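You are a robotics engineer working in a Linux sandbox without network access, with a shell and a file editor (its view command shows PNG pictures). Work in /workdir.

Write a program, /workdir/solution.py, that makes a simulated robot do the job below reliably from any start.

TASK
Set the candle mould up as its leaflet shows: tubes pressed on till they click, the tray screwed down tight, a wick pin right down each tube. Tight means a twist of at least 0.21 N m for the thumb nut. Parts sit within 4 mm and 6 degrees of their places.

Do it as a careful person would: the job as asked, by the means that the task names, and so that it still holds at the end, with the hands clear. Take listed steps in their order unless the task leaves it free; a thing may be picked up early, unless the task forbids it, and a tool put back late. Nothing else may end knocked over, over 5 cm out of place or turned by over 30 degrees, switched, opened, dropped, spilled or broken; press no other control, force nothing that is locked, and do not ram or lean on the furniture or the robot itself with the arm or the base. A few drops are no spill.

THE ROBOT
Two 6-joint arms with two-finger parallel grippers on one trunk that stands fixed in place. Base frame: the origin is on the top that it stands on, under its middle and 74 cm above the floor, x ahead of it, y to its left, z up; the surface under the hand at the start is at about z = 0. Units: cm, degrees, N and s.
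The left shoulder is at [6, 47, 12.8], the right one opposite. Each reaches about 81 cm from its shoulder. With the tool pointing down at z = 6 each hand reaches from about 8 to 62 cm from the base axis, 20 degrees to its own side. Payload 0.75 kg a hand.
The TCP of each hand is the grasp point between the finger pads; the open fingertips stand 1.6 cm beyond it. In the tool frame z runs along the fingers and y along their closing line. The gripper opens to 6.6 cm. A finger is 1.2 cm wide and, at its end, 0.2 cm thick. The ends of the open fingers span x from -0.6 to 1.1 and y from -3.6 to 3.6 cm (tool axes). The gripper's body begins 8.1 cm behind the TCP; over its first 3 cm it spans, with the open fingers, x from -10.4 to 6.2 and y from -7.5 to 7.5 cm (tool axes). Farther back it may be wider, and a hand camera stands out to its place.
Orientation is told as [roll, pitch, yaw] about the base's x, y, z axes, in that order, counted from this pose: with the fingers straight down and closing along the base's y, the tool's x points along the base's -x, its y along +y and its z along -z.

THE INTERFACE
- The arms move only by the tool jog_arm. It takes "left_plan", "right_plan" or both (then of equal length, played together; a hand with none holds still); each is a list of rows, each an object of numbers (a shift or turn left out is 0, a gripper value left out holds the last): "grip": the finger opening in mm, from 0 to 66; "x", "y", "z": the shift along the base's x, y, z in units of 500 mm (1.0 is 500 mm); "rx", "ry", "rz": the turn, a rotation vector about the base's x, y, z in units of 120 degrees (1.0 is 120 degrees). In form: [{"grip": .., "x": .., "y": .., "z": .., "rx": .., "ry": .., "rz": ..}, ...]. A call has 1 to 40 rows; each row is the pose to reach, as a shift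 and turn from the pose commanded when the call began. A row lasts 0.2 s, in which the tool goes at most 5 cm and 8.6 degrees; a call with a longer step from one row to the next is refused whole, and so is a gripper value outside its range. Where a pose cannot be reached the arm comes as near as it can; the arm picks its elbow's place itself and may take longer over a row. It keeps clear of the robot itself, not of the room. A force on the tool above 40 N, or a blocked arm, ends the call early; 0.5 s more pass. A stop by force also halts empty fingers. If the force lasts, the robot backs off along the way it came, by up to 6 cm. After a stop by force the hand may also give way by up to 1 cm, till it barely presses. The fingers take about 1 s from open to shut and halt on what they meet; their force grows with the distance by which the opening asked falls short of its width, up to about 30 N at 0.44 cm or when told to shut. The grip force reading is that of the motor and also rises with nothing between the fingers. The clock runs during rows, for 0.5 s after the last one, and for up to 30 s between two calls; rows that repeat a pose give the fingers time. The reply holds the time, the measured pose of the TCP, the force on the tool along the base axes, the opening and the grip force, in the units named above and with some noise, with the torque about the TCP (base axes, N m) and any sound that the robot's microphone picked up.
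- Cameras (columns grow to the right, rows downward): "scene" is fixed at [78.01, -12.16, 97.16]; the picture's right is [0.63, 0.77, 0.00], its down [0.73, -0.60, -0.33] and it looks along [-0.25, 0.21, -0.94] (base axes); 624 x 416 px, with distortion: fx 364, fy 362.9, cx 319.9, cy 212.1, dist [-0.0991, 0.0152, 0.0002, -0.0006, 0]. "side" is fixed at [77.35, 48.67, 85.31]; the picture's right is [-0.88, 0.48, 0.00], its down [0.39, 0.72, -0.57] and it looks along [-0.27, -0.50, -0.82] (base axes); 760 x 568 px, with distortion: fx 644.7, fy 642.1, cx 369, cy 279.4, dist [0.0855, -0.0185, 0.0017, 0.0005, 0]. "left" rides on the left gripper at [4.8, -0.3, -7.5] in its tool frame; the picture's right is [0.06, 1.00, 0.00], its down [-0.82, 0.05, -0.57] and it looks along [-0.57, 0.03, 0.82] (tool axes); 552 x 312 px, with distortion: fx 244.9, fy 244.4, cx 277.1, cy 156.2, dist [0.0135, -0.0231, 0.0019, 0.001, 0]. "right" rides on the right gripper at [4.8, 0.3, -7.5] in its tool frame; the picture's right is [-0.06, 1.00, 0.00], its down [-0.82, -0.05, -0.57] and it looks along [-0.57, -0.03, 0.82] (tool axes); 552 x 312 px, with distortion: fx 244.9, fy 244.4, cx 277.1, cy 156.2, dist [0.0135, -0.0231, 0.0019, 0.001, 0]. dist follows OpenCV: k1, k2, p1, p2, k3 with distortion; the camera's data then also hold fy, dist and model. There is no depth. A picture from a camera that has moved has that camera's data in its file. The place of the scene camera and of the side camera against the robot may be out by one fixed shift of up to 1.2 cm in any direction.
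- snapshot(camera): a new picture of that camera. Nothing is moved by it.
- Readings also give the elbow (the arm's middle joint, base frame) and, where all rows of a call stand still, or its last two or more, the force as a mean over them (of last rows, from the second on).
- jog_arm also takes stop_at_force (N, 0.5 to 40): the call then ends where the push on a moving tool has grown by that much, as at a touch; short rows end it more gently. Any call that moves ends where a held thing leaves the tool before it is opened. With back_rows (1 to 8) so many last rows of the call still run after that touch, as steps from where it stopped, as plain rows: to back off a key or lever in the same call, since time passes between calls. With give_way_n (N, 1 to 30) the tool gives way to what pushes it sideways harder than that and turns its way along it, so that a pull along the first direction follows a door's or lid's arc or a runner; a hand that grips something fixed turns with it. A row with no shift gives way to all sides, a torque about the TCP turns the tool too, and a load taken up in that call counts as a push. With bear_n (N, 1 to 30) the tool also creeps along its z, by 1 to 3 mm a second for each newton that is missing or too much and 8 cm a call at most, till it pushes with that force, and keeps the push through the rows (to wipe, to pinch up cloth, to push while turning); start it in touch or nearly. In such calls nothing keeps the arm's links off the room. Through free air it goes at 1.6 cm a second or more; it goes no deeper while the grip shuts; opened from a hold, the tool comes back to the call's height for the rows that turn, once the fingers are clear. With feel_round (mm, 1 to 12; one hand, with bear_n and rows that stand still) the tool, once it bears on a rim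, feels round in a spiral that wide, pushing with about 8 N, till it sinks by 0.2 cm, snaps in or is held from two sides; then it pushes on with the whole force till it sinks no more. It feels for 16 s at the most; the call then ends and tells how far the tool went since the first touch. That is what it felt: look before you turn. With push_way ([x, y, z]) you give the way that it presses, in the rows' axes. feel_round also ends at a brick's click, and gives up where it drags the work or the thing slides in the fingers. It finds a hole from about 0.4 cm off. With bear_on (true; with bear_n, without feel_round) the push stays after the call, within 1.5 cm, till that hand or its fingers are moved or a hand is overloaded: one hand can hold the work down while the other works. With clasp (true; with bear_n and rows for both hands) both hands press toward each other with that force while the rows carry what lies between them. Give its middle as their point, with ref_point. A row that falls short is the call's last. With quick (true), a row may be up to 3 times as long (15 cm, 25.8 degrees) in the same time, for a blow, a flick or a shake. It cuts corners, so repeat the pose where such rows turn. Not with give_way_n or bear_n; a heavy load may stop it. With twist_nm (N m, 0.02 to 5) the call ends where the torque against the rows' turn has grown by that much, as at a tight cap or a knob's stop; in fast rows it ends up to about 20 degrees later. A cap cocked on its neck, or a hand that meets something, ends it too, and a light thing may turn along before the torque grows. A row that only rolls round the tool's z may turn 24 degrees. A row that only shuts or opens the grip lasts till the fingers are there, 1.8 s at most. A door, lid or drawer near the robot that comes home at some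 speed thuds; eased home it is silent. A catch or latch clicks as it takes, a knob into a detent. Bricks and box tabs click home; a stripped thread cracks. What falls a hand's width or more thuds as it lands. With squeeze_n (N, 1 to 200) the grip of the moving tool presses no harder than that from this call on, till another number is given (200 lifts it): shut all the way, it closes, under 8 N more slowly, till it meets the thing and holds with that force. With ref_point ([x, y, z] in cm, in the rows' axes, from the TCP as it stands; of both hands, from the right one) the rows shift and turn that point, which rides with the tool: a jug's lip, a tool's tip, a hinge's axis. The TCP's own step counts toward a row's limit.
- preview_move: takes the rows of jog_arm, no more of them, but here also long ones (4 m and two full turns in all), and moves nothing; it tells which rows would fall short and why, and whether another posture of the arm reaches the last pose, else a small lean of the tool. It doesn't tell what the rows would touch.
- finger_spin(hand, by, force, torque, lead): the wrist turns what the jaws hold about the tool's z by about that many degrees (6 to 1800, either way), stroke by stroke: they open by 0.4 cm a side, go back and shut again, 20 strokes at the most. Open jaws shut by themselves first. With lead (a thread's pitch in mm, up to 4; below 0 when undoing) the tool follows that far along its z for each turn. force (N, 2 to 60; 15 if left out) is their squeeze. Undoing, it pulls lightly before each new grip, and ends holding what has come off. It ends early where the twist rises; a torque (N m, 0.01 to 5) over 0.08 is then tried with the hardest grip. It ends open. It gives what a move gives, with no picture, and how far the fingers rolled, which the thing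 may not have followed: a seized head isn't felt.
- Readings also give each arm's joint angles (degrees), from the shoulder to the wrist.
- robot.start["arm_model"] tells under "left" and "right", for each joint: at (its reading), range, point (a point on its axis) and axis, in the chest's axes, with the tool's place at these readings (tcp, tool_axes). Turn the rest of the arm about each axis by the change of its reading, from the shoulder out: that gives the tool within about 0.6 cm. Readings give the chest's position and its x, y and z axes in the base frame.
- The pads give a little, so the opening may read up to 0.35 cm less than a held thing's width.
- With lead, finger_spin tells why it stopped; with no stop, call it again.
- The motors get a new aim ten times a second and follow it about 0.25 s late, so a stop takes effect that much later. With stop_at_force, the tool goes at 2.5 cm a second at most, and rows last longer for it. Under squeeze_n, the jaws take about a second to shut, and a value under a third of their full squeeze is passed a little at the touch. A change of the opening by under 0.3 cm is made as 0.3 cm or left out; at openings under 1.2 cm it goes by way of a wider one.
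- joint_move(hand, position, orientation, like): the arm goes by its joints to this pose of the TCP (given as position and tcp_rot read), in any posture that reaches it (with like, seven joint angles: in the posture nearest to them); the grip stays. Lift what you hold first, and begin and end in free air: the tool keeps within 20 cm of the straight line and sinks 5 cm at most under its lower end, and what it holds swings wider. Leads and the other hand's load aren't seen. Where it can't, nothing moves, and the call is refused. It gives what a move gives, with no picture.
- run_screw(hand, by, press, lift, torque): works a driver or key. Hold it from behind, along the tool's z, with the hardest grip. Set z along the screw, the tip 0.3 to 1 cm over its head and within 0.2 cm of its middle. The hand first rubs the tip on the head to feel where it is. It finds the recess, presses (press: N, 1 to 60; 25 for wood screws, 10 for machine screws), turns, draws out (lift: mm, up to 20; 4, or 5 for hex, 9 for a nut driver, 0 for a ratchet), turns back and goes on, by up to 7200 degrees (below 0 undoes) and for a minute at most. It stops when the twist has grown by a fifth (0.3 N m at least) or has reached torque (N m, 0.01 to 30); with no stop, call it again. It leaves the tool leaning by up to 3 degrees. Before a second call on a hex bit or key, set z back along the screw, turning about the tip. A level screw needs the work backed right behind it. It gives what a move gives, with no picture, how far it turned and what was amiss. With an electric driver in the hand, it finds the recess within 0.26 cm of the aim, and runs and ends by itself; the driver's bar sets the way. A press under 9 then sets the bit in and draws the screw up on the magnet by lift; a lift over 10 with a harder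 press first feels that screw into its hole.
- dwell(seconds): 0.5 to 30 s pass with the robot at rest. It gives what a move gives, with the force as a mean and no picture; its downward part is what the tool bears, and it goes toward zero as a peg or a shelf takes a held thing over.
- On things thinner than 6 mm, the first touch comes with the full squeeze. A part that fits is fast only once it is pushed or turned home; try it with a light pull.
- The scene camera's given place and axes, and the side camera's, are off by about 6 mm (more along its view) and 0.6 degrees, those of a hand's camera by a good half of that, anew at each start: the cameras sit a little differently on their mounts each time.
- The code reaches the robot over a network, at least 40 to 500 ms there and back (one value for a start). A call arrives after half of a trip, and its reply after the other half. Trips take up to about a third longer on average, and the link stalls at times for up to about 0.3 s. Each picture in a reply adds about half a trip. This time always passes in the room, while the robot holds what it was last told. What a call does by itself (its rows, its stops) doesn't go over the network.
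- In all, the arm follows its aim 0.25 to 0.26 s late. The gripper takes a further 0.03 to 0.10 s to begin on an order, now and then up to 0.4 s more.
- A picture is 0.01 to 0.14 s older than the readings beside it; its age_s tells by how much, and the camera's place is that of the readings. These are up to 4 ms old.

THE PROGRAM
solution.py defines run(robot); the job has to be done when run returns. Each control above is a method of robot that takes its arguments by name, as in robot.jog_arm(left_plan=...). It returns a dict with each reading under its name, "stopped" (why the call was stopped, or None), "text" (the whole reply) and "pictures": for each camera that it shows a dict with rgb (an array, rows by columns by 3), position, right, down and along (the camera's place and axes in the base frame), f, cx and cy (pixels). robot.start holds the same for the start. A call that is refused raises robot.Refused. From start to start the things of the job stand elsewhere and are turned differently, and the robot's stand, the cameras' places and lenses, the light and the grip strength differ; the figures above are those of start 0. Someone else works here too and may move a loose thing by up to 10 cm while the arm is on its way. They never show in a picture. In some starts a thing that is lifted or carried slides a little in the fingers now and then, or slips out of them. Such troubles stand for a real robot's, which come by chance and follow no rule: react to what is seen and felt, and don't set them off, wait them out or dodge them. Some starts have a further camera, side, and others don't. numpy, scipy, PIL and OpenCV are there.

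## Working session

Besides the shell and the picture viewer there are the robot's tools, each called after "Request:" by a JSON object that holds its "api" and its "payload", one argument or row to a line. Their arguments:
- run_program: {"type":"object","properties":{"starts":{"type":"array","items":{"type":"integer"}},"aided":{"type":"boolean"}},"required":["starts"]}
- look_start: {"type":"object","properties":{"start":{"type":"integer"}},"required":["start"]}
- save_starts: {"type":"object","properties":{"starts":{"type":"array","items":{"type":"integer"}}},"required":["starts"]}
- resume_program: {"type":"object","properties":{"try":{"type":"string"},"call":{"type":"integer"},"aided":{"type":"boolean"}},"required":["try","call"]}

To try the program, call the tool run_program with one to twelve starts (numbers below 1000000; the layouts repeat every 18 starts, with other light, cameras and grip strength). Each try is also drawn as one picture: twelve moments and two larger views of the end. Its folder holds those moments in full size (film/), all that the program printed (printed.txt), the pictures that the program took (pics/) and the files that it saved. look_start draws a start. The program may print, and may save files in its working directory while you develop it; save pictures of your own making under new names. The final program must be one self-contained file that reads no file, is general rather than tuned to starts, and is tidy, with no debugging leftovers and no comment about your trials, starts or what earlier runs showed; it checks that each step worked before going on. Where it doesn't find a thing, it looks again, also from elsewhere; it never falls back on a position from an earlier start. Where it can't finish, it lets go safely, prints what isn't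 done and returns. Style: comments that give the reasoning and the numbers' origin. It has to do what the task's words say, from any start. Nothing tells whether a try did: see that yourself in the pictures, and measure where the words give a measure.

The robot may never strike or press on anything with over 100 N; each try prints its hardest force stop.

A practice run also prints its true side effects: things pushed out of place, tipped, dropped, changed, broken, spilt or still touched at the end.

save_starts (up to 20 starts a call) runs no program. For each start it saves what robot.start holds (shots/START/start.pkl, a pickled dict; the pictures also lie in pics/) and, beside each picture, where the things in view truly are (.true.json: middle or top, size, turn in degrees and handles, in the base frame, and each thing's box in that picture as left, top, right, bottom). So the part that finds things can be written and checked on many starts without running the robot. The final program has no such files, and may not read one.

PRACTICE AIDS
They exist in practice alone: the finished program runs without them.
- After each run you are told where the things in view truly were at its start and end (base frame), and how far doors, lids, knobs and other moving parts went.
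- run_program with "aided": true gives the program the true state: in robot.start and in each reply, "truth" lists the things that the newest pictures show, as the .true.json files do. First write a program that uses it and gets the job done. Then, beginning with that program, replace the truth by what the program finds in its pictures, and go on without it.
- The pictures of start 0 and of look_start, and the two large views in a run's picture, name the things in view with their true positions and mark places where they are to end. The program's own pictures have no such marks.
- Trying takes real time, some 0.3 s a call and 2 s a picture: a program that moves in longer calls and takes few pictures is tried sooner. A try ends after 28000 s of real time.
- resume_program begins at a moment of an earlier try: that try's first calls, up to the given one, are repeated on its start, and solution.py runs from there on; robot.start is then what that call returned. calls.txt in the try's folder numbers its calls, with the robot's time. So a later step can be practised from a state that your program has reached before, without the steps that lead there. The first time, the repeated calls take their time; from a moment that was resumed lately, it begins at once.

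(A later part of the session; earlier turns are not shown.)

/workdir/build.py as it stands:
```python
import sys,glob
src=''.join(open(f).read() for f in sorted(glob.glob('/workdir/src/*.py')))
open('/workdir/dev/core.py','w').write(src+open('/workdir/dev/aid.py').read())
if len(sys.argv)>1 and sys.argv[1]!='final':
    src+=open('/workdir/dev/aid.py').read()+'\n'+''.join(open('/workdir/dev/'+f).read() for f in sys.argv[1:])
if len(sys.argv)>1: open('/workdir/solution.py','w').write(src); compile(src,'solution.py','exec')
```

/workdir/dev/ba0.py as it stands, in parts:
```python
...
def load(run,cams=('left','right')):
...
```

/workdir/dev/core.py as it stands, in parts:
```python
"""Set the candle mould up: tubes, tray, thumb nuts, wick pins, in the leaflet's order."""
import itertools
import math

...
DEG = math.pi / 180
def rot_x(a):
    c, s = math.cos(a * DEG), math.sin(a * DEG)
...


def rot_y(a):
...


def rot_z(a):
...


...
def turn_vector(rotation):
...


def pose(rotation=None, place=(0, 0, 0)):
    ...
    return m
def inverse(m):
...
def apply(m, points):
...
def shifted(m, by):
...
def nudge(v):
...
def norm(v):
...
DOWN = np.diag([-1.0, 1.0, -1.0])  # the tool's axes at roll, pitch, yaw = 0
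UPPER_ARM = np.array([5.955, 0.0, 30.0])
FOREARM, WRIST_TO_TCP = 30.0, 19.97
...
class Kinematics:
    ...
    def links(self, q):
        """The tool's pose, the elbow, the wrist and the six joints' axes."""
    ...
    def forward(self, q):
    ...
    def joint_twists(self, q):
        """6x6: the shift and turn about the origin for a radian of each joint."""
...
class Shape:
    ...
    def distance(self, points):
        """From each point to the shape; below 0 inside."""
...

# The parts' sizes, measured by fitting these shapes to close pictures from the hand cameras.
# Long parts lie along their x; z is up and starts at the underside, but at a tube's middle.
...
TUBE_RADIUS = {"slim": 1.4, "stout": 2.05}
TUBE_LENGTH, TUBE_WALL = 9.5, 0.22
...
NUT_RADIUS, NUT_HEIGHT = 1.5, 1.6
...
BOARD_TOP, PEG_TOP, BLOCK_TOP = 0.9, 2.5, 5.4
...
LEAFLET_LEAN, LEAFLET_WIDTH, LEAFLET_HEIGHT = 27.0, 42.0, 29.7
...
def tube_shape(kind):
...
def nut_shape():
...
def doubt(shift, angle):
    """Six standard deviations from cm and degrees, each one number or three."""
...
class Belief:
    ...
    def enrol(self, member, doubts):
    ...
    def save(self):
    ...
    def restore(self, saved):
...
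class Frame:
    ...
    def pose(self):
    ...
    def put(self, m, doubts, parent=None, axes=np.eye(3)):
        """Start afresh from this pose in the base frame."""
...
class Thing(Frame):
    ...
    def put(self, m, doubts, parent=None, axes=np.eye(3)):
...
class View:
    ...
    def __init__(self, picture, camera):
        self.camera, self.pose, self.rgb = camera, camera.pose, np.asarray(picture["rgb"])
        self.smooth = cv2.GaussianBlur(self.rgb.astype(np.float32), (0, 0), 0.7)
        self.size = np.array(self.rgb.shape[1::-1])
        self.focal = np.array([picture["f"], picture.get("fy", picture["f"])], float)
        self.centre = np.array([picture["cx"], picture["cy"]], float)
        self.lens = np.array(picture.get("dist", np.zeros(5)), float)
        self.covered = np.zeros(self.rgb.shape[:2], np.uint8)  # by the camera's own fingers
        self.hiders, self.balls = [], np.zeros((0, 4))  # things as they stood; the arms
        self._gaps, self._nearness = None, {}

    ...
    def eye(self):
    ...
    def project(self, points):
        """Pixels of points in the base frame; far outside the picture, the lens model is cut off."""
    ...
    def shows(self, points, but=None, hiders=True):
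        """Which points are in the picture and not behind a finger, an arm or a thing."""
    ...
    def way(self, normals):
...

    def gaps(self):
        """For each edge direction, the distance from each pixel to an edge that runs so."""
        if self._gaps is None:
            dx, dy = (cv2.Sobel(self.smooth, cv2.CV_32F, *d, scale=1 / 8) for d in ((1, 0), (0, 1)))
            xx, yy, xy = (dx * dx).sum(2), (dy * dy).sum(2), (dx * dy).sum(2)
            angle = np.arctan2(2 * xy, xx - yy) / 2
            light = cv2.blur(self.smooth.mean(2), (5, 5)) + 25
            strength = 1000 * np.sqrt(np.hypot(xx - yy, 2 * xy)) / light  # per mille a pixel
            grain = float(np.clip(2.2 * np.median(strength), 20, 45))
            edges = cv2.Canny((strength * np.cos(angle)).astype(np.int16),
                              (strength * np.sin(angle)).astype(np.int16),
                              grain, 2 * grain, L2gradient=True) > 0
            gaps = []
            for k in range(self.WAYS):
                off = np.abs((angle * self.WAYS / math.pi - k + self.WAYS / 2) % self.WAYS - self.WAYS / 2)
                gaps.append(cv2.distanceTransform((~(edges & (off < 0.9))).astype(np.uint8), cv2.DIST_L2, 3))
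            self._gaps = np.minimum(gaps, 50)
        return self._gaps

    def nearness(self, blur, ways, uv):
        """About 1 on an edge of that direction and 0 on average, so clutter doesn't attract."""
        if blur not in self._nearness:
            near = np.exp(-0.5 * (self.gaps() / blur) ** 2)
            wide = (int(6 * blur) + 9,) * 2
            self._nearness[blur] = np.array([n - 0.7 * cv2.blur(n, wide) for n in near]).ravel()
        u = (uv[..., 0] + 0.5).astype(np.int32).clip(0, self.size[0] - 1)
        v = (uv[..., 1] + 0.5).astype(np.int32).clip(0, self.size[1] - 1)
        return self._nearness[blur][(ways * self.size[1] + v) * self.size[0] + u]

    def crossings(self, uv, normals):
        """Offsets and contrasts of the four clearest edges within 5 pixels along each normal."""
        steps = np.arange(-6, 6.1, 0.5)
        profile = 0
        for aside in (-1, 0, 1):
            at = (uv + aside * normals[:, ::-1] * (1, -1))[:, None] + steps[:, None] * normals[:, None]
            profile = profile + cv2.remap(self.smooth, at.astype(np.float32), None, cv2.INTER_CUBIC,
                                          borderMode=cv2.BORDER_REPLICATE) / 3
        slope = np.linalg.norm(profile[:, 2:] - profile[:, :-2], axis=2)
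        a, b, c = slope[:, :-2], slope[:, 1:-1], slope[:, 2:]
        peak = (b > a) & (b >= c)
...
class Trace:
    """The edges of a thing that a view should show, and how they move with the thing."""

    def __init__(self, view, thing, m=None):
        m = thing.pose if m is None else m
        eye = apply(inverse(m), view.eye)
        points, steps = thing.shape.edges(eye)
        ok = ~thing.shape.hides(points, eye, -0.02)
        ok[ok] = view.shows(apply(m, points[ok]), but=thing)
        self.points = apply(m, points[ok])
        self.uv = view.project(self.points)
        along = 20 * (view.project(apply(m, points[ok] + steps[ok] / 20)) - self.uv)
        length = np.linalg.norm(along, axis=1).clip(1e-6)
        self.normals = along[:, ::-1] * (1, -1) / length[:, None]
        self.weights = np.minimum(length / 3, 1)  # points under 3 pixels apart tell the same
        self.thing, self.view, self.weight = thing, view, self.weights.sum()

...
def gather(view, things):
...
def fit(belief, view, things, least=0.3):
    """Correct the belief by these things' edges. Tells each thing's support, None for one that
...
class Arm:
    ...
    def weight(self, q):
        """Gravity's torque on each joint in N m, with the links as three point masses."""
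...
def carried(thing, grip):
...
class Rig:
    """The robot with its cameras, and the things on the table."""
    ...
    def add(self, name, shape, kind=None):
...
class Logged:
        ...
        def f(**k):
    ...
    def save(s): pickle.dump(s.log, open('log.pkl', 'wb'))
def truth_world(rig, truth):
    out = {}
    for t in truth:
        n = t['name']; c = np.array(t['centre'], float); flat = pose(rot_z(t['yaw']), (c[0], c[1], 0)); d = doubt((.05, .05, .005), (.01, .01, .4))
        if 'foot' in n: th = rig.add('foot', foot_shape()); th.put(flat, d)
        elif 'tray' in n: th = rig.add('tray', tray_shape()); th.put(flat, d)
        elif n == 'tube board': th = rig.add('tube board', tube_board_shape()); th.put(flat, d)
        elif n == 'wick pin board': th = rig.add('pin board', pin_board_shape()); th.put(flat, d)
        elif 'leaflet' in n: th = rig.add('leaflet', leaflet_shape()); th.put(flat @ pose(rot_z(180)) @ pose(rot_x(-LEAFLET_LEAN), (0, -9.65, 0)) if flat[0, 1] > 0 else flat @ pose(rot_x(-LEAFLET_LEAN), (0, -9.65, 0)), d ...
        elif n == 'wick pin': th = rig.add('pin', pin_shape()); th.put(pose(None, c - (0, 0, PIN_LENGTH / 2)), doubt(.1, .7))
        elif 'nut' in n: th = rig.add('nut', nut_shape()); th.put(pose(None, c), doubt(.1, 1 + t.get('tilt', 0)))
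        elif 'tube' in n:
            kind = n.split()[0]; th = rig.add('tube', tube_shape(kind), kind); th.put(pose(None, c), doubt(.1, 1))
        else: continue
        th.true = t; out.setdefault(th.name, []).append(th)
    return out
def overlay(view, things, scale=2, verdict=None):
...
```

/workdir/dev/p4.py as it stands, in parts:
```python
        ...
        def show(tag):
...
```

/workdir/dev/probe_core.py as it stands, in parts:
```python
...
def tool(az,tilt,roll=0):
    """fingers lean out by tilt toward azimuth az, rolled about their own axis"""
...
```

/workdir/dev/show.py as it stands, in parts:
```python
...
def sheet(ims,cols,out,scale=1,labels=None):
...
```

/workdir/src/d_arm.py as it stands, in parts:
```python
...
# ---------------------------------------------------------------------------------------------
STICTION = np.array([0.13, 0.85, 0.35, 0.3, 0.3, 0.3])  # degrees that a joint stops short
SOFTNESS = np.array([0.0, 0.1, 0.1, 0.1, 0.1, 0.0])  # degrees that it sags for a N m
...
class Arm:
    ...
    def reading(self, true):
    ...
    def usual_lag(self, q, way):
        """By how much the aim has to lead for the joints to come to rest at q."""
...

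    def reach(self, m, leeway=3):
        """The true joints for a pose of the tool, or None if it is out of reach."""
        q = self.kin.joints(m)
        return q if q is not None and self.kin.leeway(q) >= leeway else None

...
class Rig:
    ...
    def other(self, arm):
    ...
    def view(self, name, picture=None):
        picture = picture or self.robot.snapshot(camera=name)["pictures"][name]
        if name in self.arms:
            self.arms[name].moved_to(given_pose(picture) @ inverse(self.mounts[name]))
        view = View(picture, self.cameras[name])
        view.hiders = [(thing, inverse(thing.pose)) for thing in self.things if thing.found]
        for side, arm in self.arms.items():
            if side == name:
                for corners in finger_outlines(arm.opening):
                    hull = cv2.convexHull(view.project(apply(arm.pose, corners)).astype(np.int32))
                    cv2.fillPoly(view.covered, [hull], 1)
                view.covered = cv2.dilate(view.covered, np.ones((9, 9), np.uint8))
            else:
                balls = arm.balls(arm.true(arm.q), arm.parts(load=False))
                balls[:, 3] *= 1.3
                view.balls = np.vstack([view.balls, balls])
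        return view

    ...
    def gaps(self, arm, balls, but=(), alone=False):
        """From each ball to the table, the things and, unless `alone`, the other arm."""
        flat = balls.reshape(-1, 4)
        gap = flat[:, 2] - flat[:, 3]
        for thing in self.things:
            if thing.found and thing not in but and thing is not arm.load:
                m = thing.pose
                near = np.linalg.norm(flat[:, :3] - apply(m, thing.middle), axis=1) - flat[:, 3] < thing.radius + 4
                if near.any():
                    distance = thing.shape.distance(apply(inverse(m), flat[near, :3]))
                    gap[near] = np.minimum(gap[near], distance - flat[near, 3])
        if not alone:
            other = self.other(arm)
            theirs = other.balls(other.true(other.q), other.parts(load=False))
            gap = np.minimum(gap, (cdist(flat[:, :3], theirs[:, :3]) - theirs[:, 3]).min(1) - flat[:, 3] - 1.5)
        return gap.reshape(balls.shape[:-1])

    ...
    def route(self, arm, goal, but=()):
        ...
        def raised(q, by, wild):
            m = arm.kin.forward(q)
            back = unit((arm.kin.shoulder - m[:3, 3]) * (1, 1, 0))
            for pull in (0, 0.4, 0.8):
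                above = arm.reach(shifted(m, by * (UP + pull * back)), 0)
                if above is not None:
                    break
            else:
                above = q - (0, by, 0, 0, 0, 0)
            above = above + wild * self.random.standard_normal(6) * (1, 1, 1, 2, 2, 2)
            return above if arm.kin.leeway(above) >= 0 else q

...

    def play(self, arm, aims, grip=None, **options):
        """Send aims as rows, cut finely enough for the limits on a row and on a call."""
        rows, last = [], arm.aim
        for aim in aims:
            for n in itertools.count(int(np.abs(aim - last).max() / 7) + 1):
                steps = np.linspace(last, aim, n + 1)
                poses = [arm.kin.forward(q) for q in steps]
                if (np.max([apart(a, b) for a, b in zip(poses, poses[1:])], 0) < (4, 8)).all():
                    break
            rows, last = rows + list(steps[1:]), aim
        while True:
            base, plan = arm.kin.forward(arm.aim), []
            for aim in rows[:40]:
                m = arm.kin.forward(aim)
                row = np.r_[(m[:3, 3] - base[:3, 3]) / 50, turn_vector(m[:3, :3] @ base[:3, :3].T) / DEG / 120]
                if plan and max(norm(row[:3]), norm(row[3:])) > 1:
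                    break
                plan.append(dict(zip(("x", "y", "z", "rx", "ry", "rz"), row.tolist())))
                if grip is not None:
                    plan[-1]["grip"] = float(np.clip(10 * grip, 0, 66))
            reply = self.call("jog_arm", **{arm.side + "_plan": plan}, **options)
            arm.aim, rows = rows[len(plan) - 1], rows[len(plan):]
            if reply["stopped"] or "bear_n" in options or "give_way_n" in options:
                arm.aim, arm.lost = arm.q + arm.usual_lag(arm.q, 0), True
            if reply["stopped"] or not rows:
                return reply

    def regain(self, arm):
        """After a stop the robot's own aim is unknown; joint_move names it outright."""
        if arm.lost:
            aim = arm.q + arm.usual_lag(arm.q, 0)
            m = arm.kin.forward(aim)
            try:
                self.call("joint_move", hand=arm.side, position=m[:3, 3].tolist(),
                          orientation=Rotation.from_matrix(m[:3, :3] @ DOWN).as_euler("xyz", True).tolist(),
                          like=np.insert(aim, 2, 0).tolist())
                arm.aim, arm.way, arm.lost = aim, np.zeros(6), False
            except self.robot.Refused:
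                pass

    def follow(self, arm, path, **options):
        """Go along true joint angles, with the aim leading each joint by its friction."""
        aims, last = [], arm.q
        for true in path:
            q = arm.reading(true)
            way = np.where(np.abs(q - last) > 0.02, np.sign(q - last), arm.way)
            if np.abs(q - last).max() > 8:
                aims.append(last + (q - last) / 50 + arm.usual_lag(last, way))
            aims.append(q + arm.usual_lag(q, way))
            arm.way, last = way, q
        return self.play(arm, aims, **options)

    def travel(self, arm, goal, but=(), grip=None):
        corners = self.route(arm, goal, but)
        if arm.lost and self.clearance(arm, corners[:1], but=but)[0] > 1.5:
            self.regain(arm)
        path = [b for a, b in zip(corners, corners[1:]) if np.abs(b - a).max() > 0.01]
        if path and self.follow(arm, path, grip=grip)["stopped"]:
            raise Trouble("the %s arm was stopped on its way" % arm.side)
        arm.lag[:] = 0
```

```bash
cd /workdir/dev; cat > t7.py <<'E'
from core import *
from scipy.optimize import least_squares
import sys
def err(a,b): d=inverse(a)@b; return np.r_[d[:3,3],turn_vector(d[:3,:3])]
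def fk(k,q,l):
    waist = rot_z(k.sense * q[0]); upper = waist @ rot_y(q[1]); fore = upper @ rot_y(q[2]); rolled = fore @ rot_z(k.sense * q[3]); tool = rolled @ rot_y(q[4]) @ rot_z(k.sense * q[5])
    return pose(tool,k.shoulder+waist@[l[3],l[4],0]+upper@(UPPER_ARM+[0,0,l[0]])+fore[:,2]*(FOREARM+l[1])+tool[:,2]*(WRIST_TO_TCP))
for run in ('007_start13','008_start0','008_start7'):
  out,start,_=pickle.load(open(run+'.cal','rb'))
  for h in ('left','right'):
    a=Arm(Belief(),h,start); D=[o for o in out if o['h']==h and o['sup']>.6]
    Wt=[np.linalg.inv(np.linalg.cholesky(o['cov']+np.diag(doubt(.04,.08)**2))) for o in D]; g=np.array([a.weight(o['q']) for o in D])
    for name in ('shift','shift+sag','shift+tilt','len','shift+len','shift+scale'):
        def res(x,raw=False):
            r=[]
            for o,w,gg in zip(D,Wt,g):
                q=o['q']+x[:6]
                if 'sag' in name: q=q+x[12:18]*gg
                m=fk(a.kin,q,x[18:23]*('len' in name))@o['mount']@nudge(x[6:12])
                m=pose(None,a.kin.shoulder)@nudge(x[24:30]*np.repeat(['shift' in name,'tilt' in name],3))@pose(None,-a.kin.shoulder)@m
                if 'scale' in name: m=shifted(m,(m[:3,3]-[46,0,1])*x[23]/100)
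                e=err(o['pose'],m); r.append(e if raw else w@e)
            return np.array(r) if raw else np.r_[np.concatenate(r),x/np.r_[[3]*6,doubt(.4,.4),[2]*6,[1]*6,doubt(1,1)]]
        s=least_squares(res,np.zeros(30),loss='soft_l1',f_scale=2,x_scale='jac'); x=s.x; e=res(x,True)
        print(run[-3:],h,name,'chi %.2f'%np.sqrt(np.mean(s.fun[:-30]**2)),'off',x[:6],'base',x[24:27],x[12:18] if 'sag' in name else x[27:]*57 if 'tilt' in name else x[18:24] if '+' in name or 'len' in name else x[6:9])
E
python3 t7.py
```

```text
t13 left shift chi 1.32 off [ 0.33  0.1  -0.03 -1.01  0.49  2.23] base [ 0.16 -0.1  -0.12] [ 0.26  0.24 -0.09]
t13 left shift+sag chi 1.10 off [ 0.32  0.21 -2.21 -1.09  0.46  2.22] base [ 0.15 -0.16 -0.25] [ 0.   -0.01  0.53 -0.74 -0.68 -2.69]
t13 left shift+tilt chi 1.04 off [ 0.39  0.28  0.09 -0.8   0.45  2.34] base [ 0.26  0.02 -0.12] [ 0.07 -0.44 -0.04]
t13 left len chi 1.24 off [ 0.04 -0.13  0.24 -0.98  0.5   1.95] base [0. 0. 0.] [-0.05  0.05 -0.    0.24 -0.25  0.  ]
t13 left shift+len chi 1.22 off [ 0.11 -0.17  0.24 -0.99  0.52  2.01] base [ 0.12 -0.   -0.11] [-0.05  0.01  0.    0.21 -0.26  0.  ]
t13 left shift+scale chi 1.32 off [ 0.33  0.04  0.03 -1.01  0.5   2.22] base [ 0.18 -0.13 -0.14] [ 0.   0.   0.  -0.   0.   0.1]
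t13 right shift chi 1.27 off [-0.1   0.14 -0.09 -0.1  -0.95 -2.95] base [-0.34  0.1  -0.13] [ 0.38 -0.08 -0.88]
t13 right shift+sag chi 1.15 off [-0.08  0.4  -0.62 -0.16 -0.89 -2.93] base [-0.35  0.1  -0.21] [-0.   -0.01  0.1  -0.63 -0.61 -4.04]
t13 right shift+tilt chi 1.18 off [-0.01  0.7  -0.04 -0.11 -0.99 -2.85] base [-0.28  0.04 -0.15] [ 0.36 -0.48 -0.  ]
t13 right len chi 1.37 off [ 0.02  0.22  0.   -0.12 -1.11 -2.85] base [0. 0. 0.] [ 0.03  0.05  0.   -0.28  0.16  0.  ]
t13 right shift+len chi 1.25 off [-0.17  0.11 -0.06 -0.09 -0.94 -3.02] base [-0.35 -0.05 -0.2 ] [ 0.11  0.08 -0.   -0.04  0.17  0.  ]
t13 right shift+scale chi 1.27 off [-0.1   0.1  -0.05 -0.1  -0.94 -2.95] base [-0.32  0.11 -0.17] [ 0.  -0.   0.   0.   0.   0.1]
rt0 left shift chi 1.22 off [ 0.55  0.09 -0.29 -1.49 -0.17 -0.22] base [-0.01 -0.06 -0.15] [ 0.    0.11 -0.13]
rt0 left shift+sag chi 1.13 off [ 0.55 -0.06 -0.85 -1.53 -0.2  -0.22] base [ 0.01 -0.1  -0.22] [ 0.    0.01  0.16 -0.38 -0.14 -4.24]
rt0 left shift+tilt chi 1.21 off [ 0.52  0.11 -0.27 -1.43 -0.17 -0.2 ] base [ 0.01 -0.03 -0.16] [ 0.04 -0.09 -0.06]
rt0 left len chi 1.21 off [ 0.48  0.17 -0.3  -1.48 -0.21 -0.29] base [0. 0. 0.] [-0.01  0.14  0.   -0.14 -0.11  0.  ]
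rt0 left shift+len chi 1.18 off [ 0.48  0.07 -0.28 -1.49 -0.14 -0.28] base [-0.06  0.08 -0.17] [ 0.11  0.09 -0.    0.   -0.14  0.  ]
rt0 left shift+scale chi 1.20 off [ 0.56 -0.   -0.2  -1.49 -0.15 -0.21] base [ 0.04 -0.13 -0.2 ] [-0.   -0.    0.   -0.    0.    0.27]
rt0 right shift chi 1.27 off [-0.75  0.25 -0.56  1.7   1.59 -1.61] base [ 0.11 -0.02 -0.2 ] [ 0.13 -0.12 -0.51]
rt0 right shift+sag chi 1.14 off [-0.68  0.11 -0.61  1.68  1.61 -1.54] base [ 0.17 -0.03 -0.33] [ 0.    0.01  0.03 -0.46 -0.68 -1.1 ]
rt0 right shift+tilt chi 1.25 off [-0.66  0.44 -0.58  1.67  1.59 -1.6 ] base [ 0.1  -0.03 -0.21] [ 0.15 -0.1  -0.07]
rt0 right len chi 1.29 off [-0.71  0.55 -0.77  1.71  1.51 -1.57] base [0. 0. 0.] [ 0.06  0.09  0.   -0.2  -0.14  0.  ]
rt0 right shift+len chi 1.24 off [-0.65  0.24 -0.57  1.69  1.61 -1.51] base [ 0.09 -0.03 -0.3 ] [ 0.14 -0.01  0.   -0.04 -0.11 -0.  ]
rt0 right shift+scale chi 1.27 off [-0.74  0.18 -0.49  1.7   1.6  -1.6 ] base [ 0.14 -0.   -0.24] [-0.   -0.    0.   -0.    0.    0.17]
rt7 left shift chi 1.46 off [-0.14 -0.06 -0.29  1.3  -3.76 -0.7 ] base [-1.2   0.47 -0.17] [ 0.09 -0.33  0.23]
rt7 left shift+sag chi 1.40 off [-0.11 -0.32  0.87  1.3  -3.7  -0.68] base [-1.15  0.46 -0.25] [ 0.    0.02 -0.25 -0.02 -0.09 -1.38]
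rt7 left shift+tilt chi 1.44 off [-0.14  0.06 -0.32  1.24 -3.76 -0.72] base [-1.24  0.46 -0.15] [-0.12 -0.02  0.02]
rt7 left len chi 2.82 off [ 0.33  0.53 -0.66  1.22 -4.02 -0.28] base [0. 0. 0.] [-0.44 -0.18  0.   -0.79 -0.07  0.  ]
rt7 left shift+len chi 1.45 off [-0.14  0.14 -0.48  1.3  -3.78 -0.7 ] base [-1.14  0.41 -0.11] [-0.03  0.09 -0.   -0.24  0.01 -0.  ]
rt7 left shift+scale chi 1.46 off [-0.14 -0.   -0.35  1.3  -3.77 -0.7 ] base [-1.23  0.5  -0.14] [-0.    0.    0.   -0.   -0.   -0.15]
rt7 right shift chi 1.68 off [ 0.29 -0.03 -0.03 -1.   -0.32 -2.51] base [-0.   -0.11 -0.1 ] [ 0.02 -0.1   0.43]
rt7 right shift+sag chi 1.49 off [ 0.37  0.12  0.79 -1.05 -0.14 -2.43] base [ 0.08 -0.1  -0.29] [-0.   -0.02 -0.19 -0.35 -1.11 -4.02]
rt7 right shift+tilt chi 1.58 off [ 0.23  0.11 -0.07 -1.23 -0.29 -2.54] base [-0.07 -0.01 -0.11] [0.3  0.1  0.03]
rt7 right len chi 1.67 off [ 0.39  0.01  0.02 -1.   -0.4  -2.42] base [0. 0. 0.] [ 0.01  0.14 -0.   -0.22 -0.19  0.  ]
rt7 right shift+len chi 1.61 off [ 0.4  -0.17  0.08 -1.02 -0.31 -2.39] base [-0.14 -0.09 -0.25] [ 0.13  0.12  0.   -0.02 -0.21 -0.  ]
rt7 right shift+scale chi 1.63 off [ 0.32 -0.14  0.07 -1.01 -0.3  -2.48] base [ 0.07 -0.02 -0.25] [ 0.   -0.   -0.   -0.   -0.    0.44]
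```

```bash
cd /workdir; python3 - <<'E'
s=open('src/d_arm.py').read()
a=s.index('STICTION = '); b=s.index('    def reach(self, m')
s=s[:a]+'''STICTION = np.array([0.15, 0.4, 0.42, 0.2, 0.3, 0.3])  # degrees that a joint stops short
BINDING = np.array([0.0, 0.08, 0.0, 0.0, 0.0, 0.0])  # and so much more for each N m of load
SOFTNESS = np.array([0.0, 0.15, 0.05, 0.65, 0.3, 0.0])  # degrees that it sags for a N m
SCATTER = np.array([0.06, 0.13, 0.1, 0.09, 0.09, 0.09])  # degrees by which a short move errs
SLACK = np.array([0.1, 0.12, 0.15, 0.2, 0.22, 0.2])  # degrees of error that vary with posture
OPEN = 6.6


def read_pose(reply, side):
    roll, pitch, yaw = reply[side + "_tcp_rot"]
    return pose(rot_z(yaw) @ rot_y(pitch) @ rot_x(roll) @ DOWN, reply[side + "_position"])


class Arm:
    def __init__(self, belief, side, start):
        self.belief, self.side, self.load = belief, side, None
        self.told, self._kin = (Kinematics(start["arm_model"][side], start["chest position"]) for _ in "ab")
        # The unknowns: where the shoulder is (cm), each joint's zero, and its slack (degrees).
        self.state = np.zeros(15)
        self.span = belief.enrol(self, np.r_[0.7, 0.7, 0.3, 0.6, 0.6, 0.6, 2, 2.2, 2.2, SLACK])
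        self.q = self.told.joints(read_pose(start, side))
        self.aim, self.way, self.lost = self.q.copy(), np.zeros(6), True
        self._pose = None
        self.read(start)

    def read(self, reply):
        self.opening, self.squeeze = reply[self.side + "_opening"], reply[self.side + "_gripper_force"]
        self.force = np.array(reply[self.side + "_contact_force"])
        self.torque = np.array(reply[self.side + "_ft_torque"])
        self.moved_to(read_pose(reply, self.side))

    def moved_to(self, m):
        """Take a new reading; the farther the joints went, the more of their slack is new."""
        q = self.told.joints(m)
        q = self.q if q is None else q
        keep = np.exp(-np.abs(q - self.q) / 25 - np.abs(q - self.q).max() / 100)
        slack, cov = slice(self.span.stop - 6, self.span.stop), self.belief.cov
        cov[slack] *= keep[:, None]
        cov[:, slack] *= keep
        cov[slack, slack] += np.diag((1 - keep ** 2) * SLACK ** 2)
        self.q, self.state = q, np.r_[self.state[:9], self.state[9:] * keep]

    @property
    def kin(self):
        self._kin.shoulder = self.told.shoulder + self.state[:3]
        return self._kin

    @property
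    def error(self):
        return self.state[3:9] + self.state[9:]

    @property
    def true(self):
        return self.q + self.error

    @property
    def pose(self):
        if self._pose is None or self._pose[0] is not self.q or self._pose[1] is not self.state:
            self._pose = self.q, self.state, self.kin.forward(self.true)
        return self._pose[2]

    def correct(self, delta):
        self.state = self.state + delta

    def since(self, state):
        return self.state - state

    def jacobian(self):
        j, joints = np.zeros((6, len(self.belief.cov))), self.kin.joint_twists(self.true) * DEG
        j[:, self.span] = np.hstack([np.eye(6, 3), joints, joints])
        return j

    def weight(self, q):
        """Gravity's torque on each joint in N m, with the links as three point masses (kg)."""
        tool, elbow, wrist, _ = self.told.links(q)
        masses = ((0.9, (self.told.shoulder + 2 * elbow) / 3, 2), (0.8, (elbow + 2 * wrist) / 3, 3),
                  (0.9, apply(tool, (0, 0, -12)), 6))
        columns, total = self.told.joint_twists(q), np.zeros(6)
        for mass, at, n in masses:
            total[:n] -= 0.098 * mass * (columns[2] + np.cross(columns[3:].T, at)[:, 2])[:n]
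        return total

    def stiction(self, q):
        return STICTION + BINDING * np.abs(self.weight(q))

    def lead(self, q, way):
        """The aim that brings the joints to rest at q when they come that way."""
        return q + way * self.stiction(q) - SOFTNESS * self.weight(q)

'''+s[b:]
s=s.replace("arm.true(arm.q)","arm.true").replace("other.true(other.q)","other.true")
a=s.index('    def play(self')
t=s[a:].replace('arm.kin.forward','arm.told.forward')
t=t.replace('''                arm.aim, arm.lost = arm.q + arm.usual_lag(arm.q, 0), True''','''                arm.aim, arm.way, arm.lost = arm.q.copy(), np.zeros(6), True''')
t=t.replace("aim = arm.q + arm.usual_lag(arm.q, 0)","aim = arm.lead(arm.q, 0)").replace("q = arm.reading(true)","q = true - arm.error")
t=t.replace("last + (q - last) / 50 + arm.usual_lag(last, way)","arm.lead(last + (q - last) / 50, way)").replace("q + arm.usual_lag(q, way)","arm.lead(q, way)").replace("        arm.lag[:] = 0\n","")
open('src/d_arm.py','w').write(s[:a]+t)
E
python3 dev/show.py 6 0.5 $(for s in 1 2 3 4 5 6 8 9 10 12 14 15; do ls shots/$s/pics/*scene.png; done)
```

```text
(no output)
```

View /workdir/view/a.png

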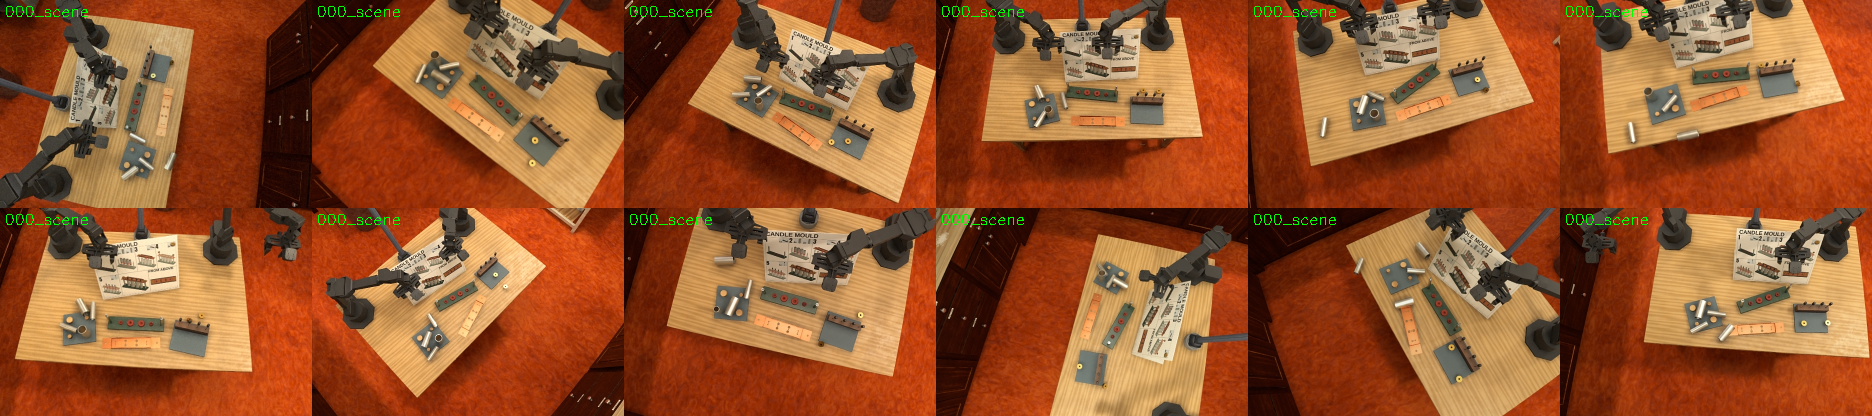

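```bash
cd /workdir; python3 - <<'E'
s=open('src/c_vision.py').read()
s=s.replace('''            self._nearness[blur] = np.array([n - 0.7 * cv2.blur(n, wide) for n in near]).ravel()
''','''            near = np.array([n - 0.7 * cv2.blur(n, wide) for n in near])
            near[:, [0, -1]] = near[:, :, [0, -1]] = 0  # for what lies outside the picture
            self._nearness[blur] = near.ravel()
''')
a=s.index('    def gaps(self):'); b=s.index('    def nearness(')
s=s[:a]+'''    def gaps(self):
        """For each edge direction, the distance from each pixel to an edge that runs so."""
        if self._gaps is None:
            dx, dy = (cv2.Sobel(self.smooth, cv2.CV_32F, *d, scale=1 / 8) for d in ((1, 0), (0, 1)))
            xx, yy, xy = (dx * dx).sum(2), (dy * dy).sum(2), (dx * dy).sum(2)
            angle = np.arctan2(2 * xy, xx - yy) / 2
            light = cv2.blur(self.smooth.mean(2), (5, 5)) + 25
            strength = 1000 * np.sqrt(np.hypot(xx - yy, 2 * xy)) / light  # per mille a pixel
            grain = float(np.clip(2.2 * np.median(strength), 20, 45))
            edges = cv2.Canny((strength * np.cos(angle)).astype(np.int16),
                              (strength * np.sin(angle)).astype(np.int16),
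                              grain, 2 * grain, L2gradient=True) > 0
            edges &= self.explained == 0
            gaps, half = [], self.WAYS / 2
            for k in range(self.WAYS):
                off = np.abs((angle * self.WAYS / math.pi - k + half) % self.WAYS - half)
                gaps.append(cv2.distanceTransform((~(edges & (off < 0.9))).astype(np.uint8), cv2.DIST_L2, 3))
            self._gaps = np.minimum(gaps, 50)
        return self._gaps

    def leftovers(self):
        """This view without the edges of the arms and of the things that are already found."""
        rest = copy.copy(self)
        rest.explained, rest._gaps, rest._nearness = self.covered.copy(), None, {}
        depths = (self.balls[:, :3] - self.eye) @ self.pose[:3, 2]
        for uv, ball, depth in zip(self.project(self.balls[:, :3]), self.balls, depths):
            if depth > 5:
                cv2.circle(rest.explained, uv.astype(int).tolist(), int(self.focal[0] * ball[3] / depth), 1, -1)
        for thing, _ in self.hiders:
            trace = Trace(self, thing)
            half = trace.normals[:, ::-1] * (1, -1) * trace.lengths[:, None] / 2
            strokes = np.round(np.stack([trace.uv - half, trace.uv + half], 1)).astype(np.int32)
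            cv2.polylines(rest.explained, list(strokes), False, 1, 2)
            if thing.name == "leaflet":  # it shows pictures of the very parts
                corners = self.project(apply(thing.pose, thing.shape.points)).astype(np.int32)
                cv2.fillPoly(rest.explained, [cv2.convexHull(corners)], 1)
        return rest

'''+s[b:]
s=s.replace("  # by the camera's own fingers\n","  # by the camera's own fingers\n        self.explained = self.covered.copy()\n")
s=s.replace("def __init__(self, view, thing, m=None):\n        m = thing.pose if m is None else m\n","def __init__(self, view, thing, anywhere=None):\n        m = thing.pose if anywhere is None else anywhere\n")
s=s.replace("        ok[ok] = view.shows(apply(m, points[ok]), but=thing)\n","        if anywhere is None:\n            ok[ok] = view.shows(apply(m, points[ok]), but=thing)\n")
s=s.replace('''        length = np.linalg.norm(along, axis=1).clip(1e-6)
        self.normals = along[:, ::-1] * (1, -1) / length[:, None]
        self.weights = np.minimum(length / 3, 1)''','''        self.lengths = np.linalg.norm(along, axis=1).clip(1e-6)
        self.normals = along[:, ::-1] * (1, -1) / self.lengths[:, None]
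        self.weights = np.minimum(self.lengths / 3, 1)''')
open('src/c_vision.py','w').write(s)
s=open('src/a_geom.py').read()
s=s.replace("import itertools\n","import copy\nimport itertools\n")
open('src/a_geom.py','w').write(s)
E
cat > src/e_find.py <<'E'


# ---------------------------------------------------------------------------------------------
# Finding things: every way of lying is tried at every place, in all pictures at once; the best
# guesses are then fitted, and one is believed only if the pictures have most of its edges.
# ---------------------------------------------------------------------------------------------
TABLE = (14, 78, -64, 64)  # x and y from, to: what the two arms can reach in front of them
ON_TABLE = doubt((0.5, 0.5, 0.005), (0.01, 0.01, 3))


def sweep(views, thing, poses, region, step):
    """Scores and poses of the best places. Over a tile a thing's outline keeps its looks."""
    side = 12 if len(views) > 1 else 20
    offsets = np.array([(x, y, 0) for x in np.arange(0, side, step) for y in np.arange(0, side, step)])
    offsets, guesses = offsets - offsets.mean(0), []
    for x, y in itertools.product(*(np.arange(a, b - 1, side) + side / 2 for a, b in (region[:2], region[2:]))):
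        scores = np.zeros((len(poses), len(offsets)))
        for view in views:
            middle = apply(poses[0], thing.middle) + (x, y, 0)
            depth, at = (middle - view.eye) @ view.pose[:3, 2], view.project(middle + offsets)
            if depth < 12 or not ((at > -20) & (at < view.size + 20)).all(1).any():
                continue
            moves = (at - view.project(middle)).astype(np.float32)[:, None]
            blur = min((1.2, 2.5, 5), key=lambda b: abs(b - 0.7 * step * view.focal[0] / depth))
            for score, m in zip(scores, poses):
                trace = Trace(view, thing, shifted(m, (x, y, 0)))
                if trace.weight > 3:
                    pick = np.searchsorted(np.cumsum(trace.weights), (np.arange(48) + 0.5) / 48 * trace.weight)
                    score += view.nearness(blur, view.way(trace.normals[pick]),
                                           trace.uv[pick].astype(np.float32) + moves).mean(1)
        for k in np.argsort(-scores, axis=None)[:60]:
            which, where = divmod(k, len(offsets))
            guesses.append((scores[which, where], shifted(poses[which], offsets[where] + (x, y, 0))))
    kept = []
    for score, m in sorted(guesses, key=lambda g: -g[0])[:600]:
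        points = apply(m, thing.shape.points[::len(thing.shape.points) // 12])
        if all(cdist(points, other).min(1).mean() > 1.2 for _, _, other in kept):
            kept.append((score, m, apply(m, thing.shape.points)))
        if len(kept) == 12:
            break
    return [(score, m) for score, m, _ in kept]


def backing(belief, views, thing, m, doubts):
    """Put a thing there and fit it in all views; tells how well they bear it out, 0 to 1."""
    thing.put(m, doubts)
    views = sorted(views, key=lambda view: norm(view.eye - m[:3, 3]) / view.focal[0])
    for view in views:
        fit(belief, view, [thing], least=0.35)
    traces = [t for view in views for t in gather(view, [thing])[0]]
    weights = np.sqrt([t.weight for t in traces])
    return weights @ [t.support() for t in traces] / (weights.sum() + 1)


def overlap(a, b):
    """How deep thing a lies in thing b."""
    balls = carried(a, inverse(b.pose) @ a.pose)
    return (balls[:, 3] - b.shape.distance(balls[:, :3])).max()


def find(rig, views, wanted, poses, doubts, region, step, least):
    """Look for these things, of which some may be alike, and put down those that show.
    `poses` tells for a thing how it may lie."""
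    for thing in wanted:
        thing.found = False
    for view in views:
        view.hiders = [(thing, None) for thing in rig.things if thing.found]
        gather(view, [])
    rest, saved, tried = [view.leftovers() for view in views], rig.belief.save(), []
    for thing in {thing.kind: thing for thing in wanted}.values():
        guesses = sweep(rest, thing, poses(thing), region, step)
        for score, m in guesses[:2 + 3 * len(wanted)]:
            if score > 0.45 * guesses[0][0]:
                tried.append((backing(rig.belief, views, thing, m, doubts), thing.kind, thing.pose, score))
                rig.belief.restore(saved)
                thing.found = False
    rig.tried = sorted(tried, key=lambda t: -t[0])
    for support, kind, m, _ in sorted(tried, key=lambda t: -t[0]):
        for thing in [t for t in wanted if t.kind == kind and not t.found and support > least][:1]:
            thing.put(m, doubts)
            if any(overlap(thing, other) > 0.7 for other in rig.things if other.found and other is not thing):
                thing.found = False
            else:
                backing(rig.belief, views, thing, m, doubts / 2)
    return all(thing.found for thing in wanted)


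def flat(yaws):
    return lambda thing: [pose(rot_z(yaw)) for yaw in yaws]


def leaflet_poses(thing):
    return [pose(rot_z(yaw) @ rot_x(-LEAFLET_LEAN)) for yaw in range(60, 121, 3)]


def tube_poses(thing):
    """On its side or on end, on the table or on a board; one that rests on an edge is between."""
    radius = TUBE_RADIUS[thing.kind]
    return ([pose(rot_z(yaw) @ rot_y(90), (0, 0, radius + z)) for z in (0, BOARD_TOP) for yaw in range(0, 180, 9)]
            + [pose(None, (0, 0, TUBE_LENGTH / 2 + z)) for z in (0, BOARD_TOP)])


def nut_poses(thing):
    """Flat, or leaning on a board's edge, or on its rim."""
    return ([pose(None, (0, 0, NUT_HEIGHT / 2 + z)) for z in (0, BOARD_TOP)]
            + [pose(rot_z(yaw) @ rot_y(tilt), (0, 0, z)) for tilt, z in ((22, 1.3), (45, 1.6))
               for yaw in range(0, 360, 45)]
            + [pose(rot_z(yaw) @ rot_y(90), (0, 0, NUT_RADIUS + 0.4)) for yaw in range(0, 180, 30)])
E
cat > dev/t8.py <<'E'
from core import *
import sys,json,time
from show import sheet
class R: pass
def truth_of(s):
    out={}
    for c in ('scene','side','left','right'):
        t=json.load(open(f'../shots/{s}/pics/000_{c}.true.json')); t=t if isinstance(t,list) else t['things']
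        for x in t: out[(x['name'],tuple(x['centre']))]=x
    return list(out.values())
ims=[]
for s in map(int,sys.argv[2:]):
    r=R(); r.start=pickle.load(open(f'../shots/{s}/start.pkl','rb')); rig=Rig(r); T=truth_of(s); t0=time.time()
    cams=[c for c in ('scene','side','left','right') if c!='side' or sys.argv[1]=='side']
    V=[rig.view(c,r.start['pictures'][c]) for c in cams]
    foot,tray,tb,pb,leaf=[rig.add(n,f()) for n,f in (('foot',foot_shape),('tray',tray_shape),('tube board',tube_board_shape),('pin board',pin_board_shape),('leaflet',leaflet_shape))]
    tubes=[rig.add('tube',tube_shape(k),k) for k in ('slim','slim','stout','stout')]; nuts=[rig.add('nut',nut_shape()) for k in 'ab']
    def rep(things,name):
        o=''
        for th in things:
            c=apply(th.pose,th.middle); d=[norm((c-x['centre'])[:2 if len(things)==1 else 3]) for x in T if name in x['name'] and (not th.kind or th.kind in x['name'])]
            o+=' %.1f'%min(d or [99]) if th.found else ' --'
        return name[:6]+o+' ['+' '.join('%.0f'%(100*t[0]) for t in rig.tried[:len(things)+2])+']'
    o=[]
    find(rig,V[:1],[leaf],leaflet_poses,doubt((1,1,.01),(1.5,.01,3)),(20,50,-20,20),.8,.3); o.append(rep([leaf],'leaflet'))
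    find(rig,V[:1],[foot],flat(range(0,180,4)),ON_TABLE,(25,65,-20,20),.6,.5); o.append(rep([foot],'foot'))
    find(rig,V[:1],[tb],flat(range(0,180,6)),ON_TABLE,(30,70,-45,-5),.6,.4); o.append(rep([tb],'tube board'))
    find(rig,V[:1],[pb],flat(range(0,360,6)),ON_TABLE,(30,70,8,48),.6,.4); o.append(rep([pb],'pin board'))
    find(rig,V[:1],[tray],flat(range(0,180,4)),ON_TABLE,(35,75,-20,20),.6,.4); o.append(rep([tray],'tray'))
    t1=time.time()
    for v in V[1:]:
        v.hiders=V[0].hiders; vd=fit(rig.belief,v,[t for t in (foot,tray,tb,pb) if t.found])
    find(rig,V,tubes,tube_poses,doubt(.4,5),(20,80,-60,12),.5,.4); o.append(rep(tubes,'mould tube')); t2=time.time()
    find(rig,V,nuts,nut_poses,doubt(.3,10),(25,73,5,53),.4,.4); o.append(rep(nuts,'nut'))
    print(s,' | '.join(o),'%.0f %.0f %.0f'%(t1-t0,t2-t1,time.time()-t2),flush=True)
    cv2.imwrite(f'../view/f{s}.png',overlay(V[0],rig.things,2))
E
python3 build.py; cd dev; export OMP_NUM_THREADS=1 OPENBLAS_NUM_THREADS=1; (python3 t8.py no 0 1 2 3 4 5 6 7 8 > /tmp/a.txt 2>&1 & python3 t8.py no 9 10 11 12 13 14 15 16 17 > /tmp/b.txt 2>&1; wait); cat /tmp/a.txt /tmp/b.txt
```

```text
0 leafle 35.4 [59 57 46] | foot -- [29 27 21] | tube b -- [29 28 27] | pin bo 2.2 [78 78 54] | tray 1.9 [83 48 43] | mould  2.2 17.1 26.0 11.2 [64 58 58 56 55 53] | nut 2.1 2.1 [73 65 42 40] 2 6 1
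1 leafle 3.6 [65 45 45] | foot 2.0 [81 50 50] | tube b 2.0 [81 40 39] | pin bo 2.5 [67 50 45] | tray 2.3 [75 45 44] | mould  2.2 2.1 2.2 2.1 [64 57 54 54 52 51] | nut 15.4 2.2 [59 55 40 39] 2 6 1
2 leafle 29.3 [41 38 36] | foot -- [27 23 21] | tube b 1.2 [56 26 21] | pin bo 1.1 [74 47 44] | tray 18.9 [59 48 38] | mould  14.8 19.4 1.4 26.5 [57 57 54 53 53 52] | nut 0.9 0.8 [84 80 62 58] 2 6 1
3 leafle 3.3 [76 75 59] | foot 2.5 [78 52 50] | tube b 2.4 [65 45 41] | pin bo 2.6 [83 52 51] | tray 2.3 [81 49 47] | mould  2.4 2.3 2.2 12.1 [76 75 67 64 60 53] | nut 2.8 2.5 [80 69 38 34] 2 6 1
4 leafle 0.3 [78 77 76] | foot 2.8 [73 46 41] | tube b 2.6 [67 36 34] | pin bo 2.5 [84 55 55] | tray 2.6 [75 53 51] | mould  2.4 2.4 22.6 7.9 [83 67 58 52 49 48] | nut 2.6 2.5 [68 62 50 44] 2 6 1
5 leafle 3.2 [78 75 59] | foot 2.1 [79 45 44] | tube b 2.3 [66 43 33] | pin bo 2.1 [81 51 45] | tray 2.1 [78 55 45] | mould  2.3 22.1 2.1 32.3 [84 59 59 54 51 51] | nut 2.7 2.2 [79 58 45 36] 2 6 1
6 leafle 1.3 [82 81 40] | foot 1.6 [74 47 46] | tube b 1.6 [75 75 43] | pin bo 1.2 [80 57 54] | tray 1.4 [72 55 42] | mould  1.3 19.3 1.5 -- [71 67 66 65 57 43] | nut 16.8 34.0 [42 42 41 40] 2 6 1
7 leafle 2.0 [82 81 56] | foot 1.8 [82 53 52] | tube b 1.8 [66 24 23] | pin bo 1.6 [75 45 36] | tray 1.8 [81 79 49] | mould  1.6 28.2 1.5 1.6 [71 68 66 61 59 56] | nut 2.2 1.8 [81 76 43 40] 2 6 1
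8 leafle 1.2 [73 72 47] | foot 1.7 [77 51 49] | tube b 1.3 [67 38 34] | pin bo 99.0 [72 49 49] | tray 1.6 [76 58 51] | mould  1.4 1.6 15.8 16.4 [79 78 70 59 59 51] | nut 1.9 1.6 [65 54 34 31] 2 5 1
9 leafle 27.2 [44 42 42] | foot -- [33 33 33] | tube b 0.8 [72 46 35] | pin bo 1.1 [70 53 48] | tray 1.0 [75 50 43] | mould  0.8 21.3 0.7 25.7 [77 66 64 62 61 57] | nut 27.0 0.8 [75 73 65 58] 2 6 1
10 leafle 5.2 [81 58 45] | foot 2.6 [88 55 54] | tube b 2.6 [75 37 27] | pin bo 2.8 [74 48 46] | tray 2.7 [84 55 48] | mould  2.5 5.0 2.5 2.4 [72 68 64 64 63 62] | nut 2.7 2.9 [75 63 37 37] 2 6 1
11 leafle 1.9 [82 45 38] | foot 0.8 [77 51 35] | tube b 0.7 [66 41 37] | pin bo 0.4 [80 45 45] | tray 0.6 [80 60 50] | mould  0.7 23.4 0.6 23.9 [61 55 50 47 47 45] | nut 0.8 0.4 [79 58 42 42] 2 6 1
12 leafle 20.2 [61 48 47] | foot -- [45 41 36] | tube b 0.9 [65 48 45] | pin bo 99.0 [84 55 47] | tray 1.2 [73 45 45] | mould  42.0 -- 28.9 1.0 [80 67 66 65 63 63] | nut 1.4 16.8 [76 61 61 58] 2 5 1
13 leafle 0.2 [77 75 63] | foot 2.0 [80 51 51] | tube b 2.0 [76 39 34] | pin bo 1.9 [74 73 44] | tray 2.1 [79 56 52] | mould  1.9 28.5 2.0 -- [69 64 53 52 48 47] | nut 2.2 2.1 [82 65 40 38] 2 6 1
14 leafle 0.6 [80 41 40] | foot 2.0 [79 49 48] | tube b 2.0 [76 36 35] | pin bo 2.0 [74 74 51] | tray 4.5 [47 44 37] | mould  19.1 1.8 1.7 37.2 [70 67 67 65 63 60] | nut 2.1 2.4 [86 76 41 40] 2 6 1
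15 leafle 1.3 [82 81 81] | foot 1.8 [79 48 44] | tube b 99.0 [77 34 34] | pin bo 1.3 [73 44 43] | tray 1.8 [74 53 47] | mould  27.1 27.8 -- -- [51 51 51 49 46 46] | nut 1.6 1.4 [78 72 33 0] 2 5 1
16 leafle 1.4 [79 79 74] | foot 2.3 [74 49 45] | tube b 99.0 [73 43 38] | pin bo 2.8 [78 50 41] | tray 2.5 [75 53 47] | mould  9.4 25.0 28.8 22.8 [67 60 57 55 51 50] | nut 2.7 2.2 [76 62 41 39] 2 5 1
17 leafle 1.0 [75 38 38] | foot 2.1 [76 48 45] | tube b 1.8 [67 39 37] | pin bo 2.2 [74 47 43] | tray 2.1 [56 37 35] | mould  1.8 25.9 2.0 11.7 [75 74 63 60 49 49] | nut 2.0 3.1 [74 42 36 36] 2 6 1
```

```bash
cd /workdir; python3 - <<'E'
import cv2,sys,pickle,numpy as np
sys.path.insert(0,'dev')
from core import *
from show import sheet
class R: pass
ims=[]
for s in (5,9,12,15,16,6):
    r=R(); r.start=pickle.load(open(f'shots/{s}/start.pkl','rb')); rig=Rig(r); v=rig.view('scene',r.start['pictures']['scene'])
    u=v.project(np.array([52,-22,1.])).astype(int); x,y=np.clip(u-(100,80),0,v.size-(200,160))
    ims.append(cv2.imread(f'view/f{s}.png')[2*y:2*y+320,2*x:2*x+400])
    e=(v.gaps().min(0)==0).astype(np.uint8)*255; ims.append(cv2.resize(np.dstack([e]*3)[y:y+160,x:x+200],None,fx=2,fy=2,interpolation=0))
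sheet(ims,4,'view/a.png',1)
E
```

```text
(no output)
```

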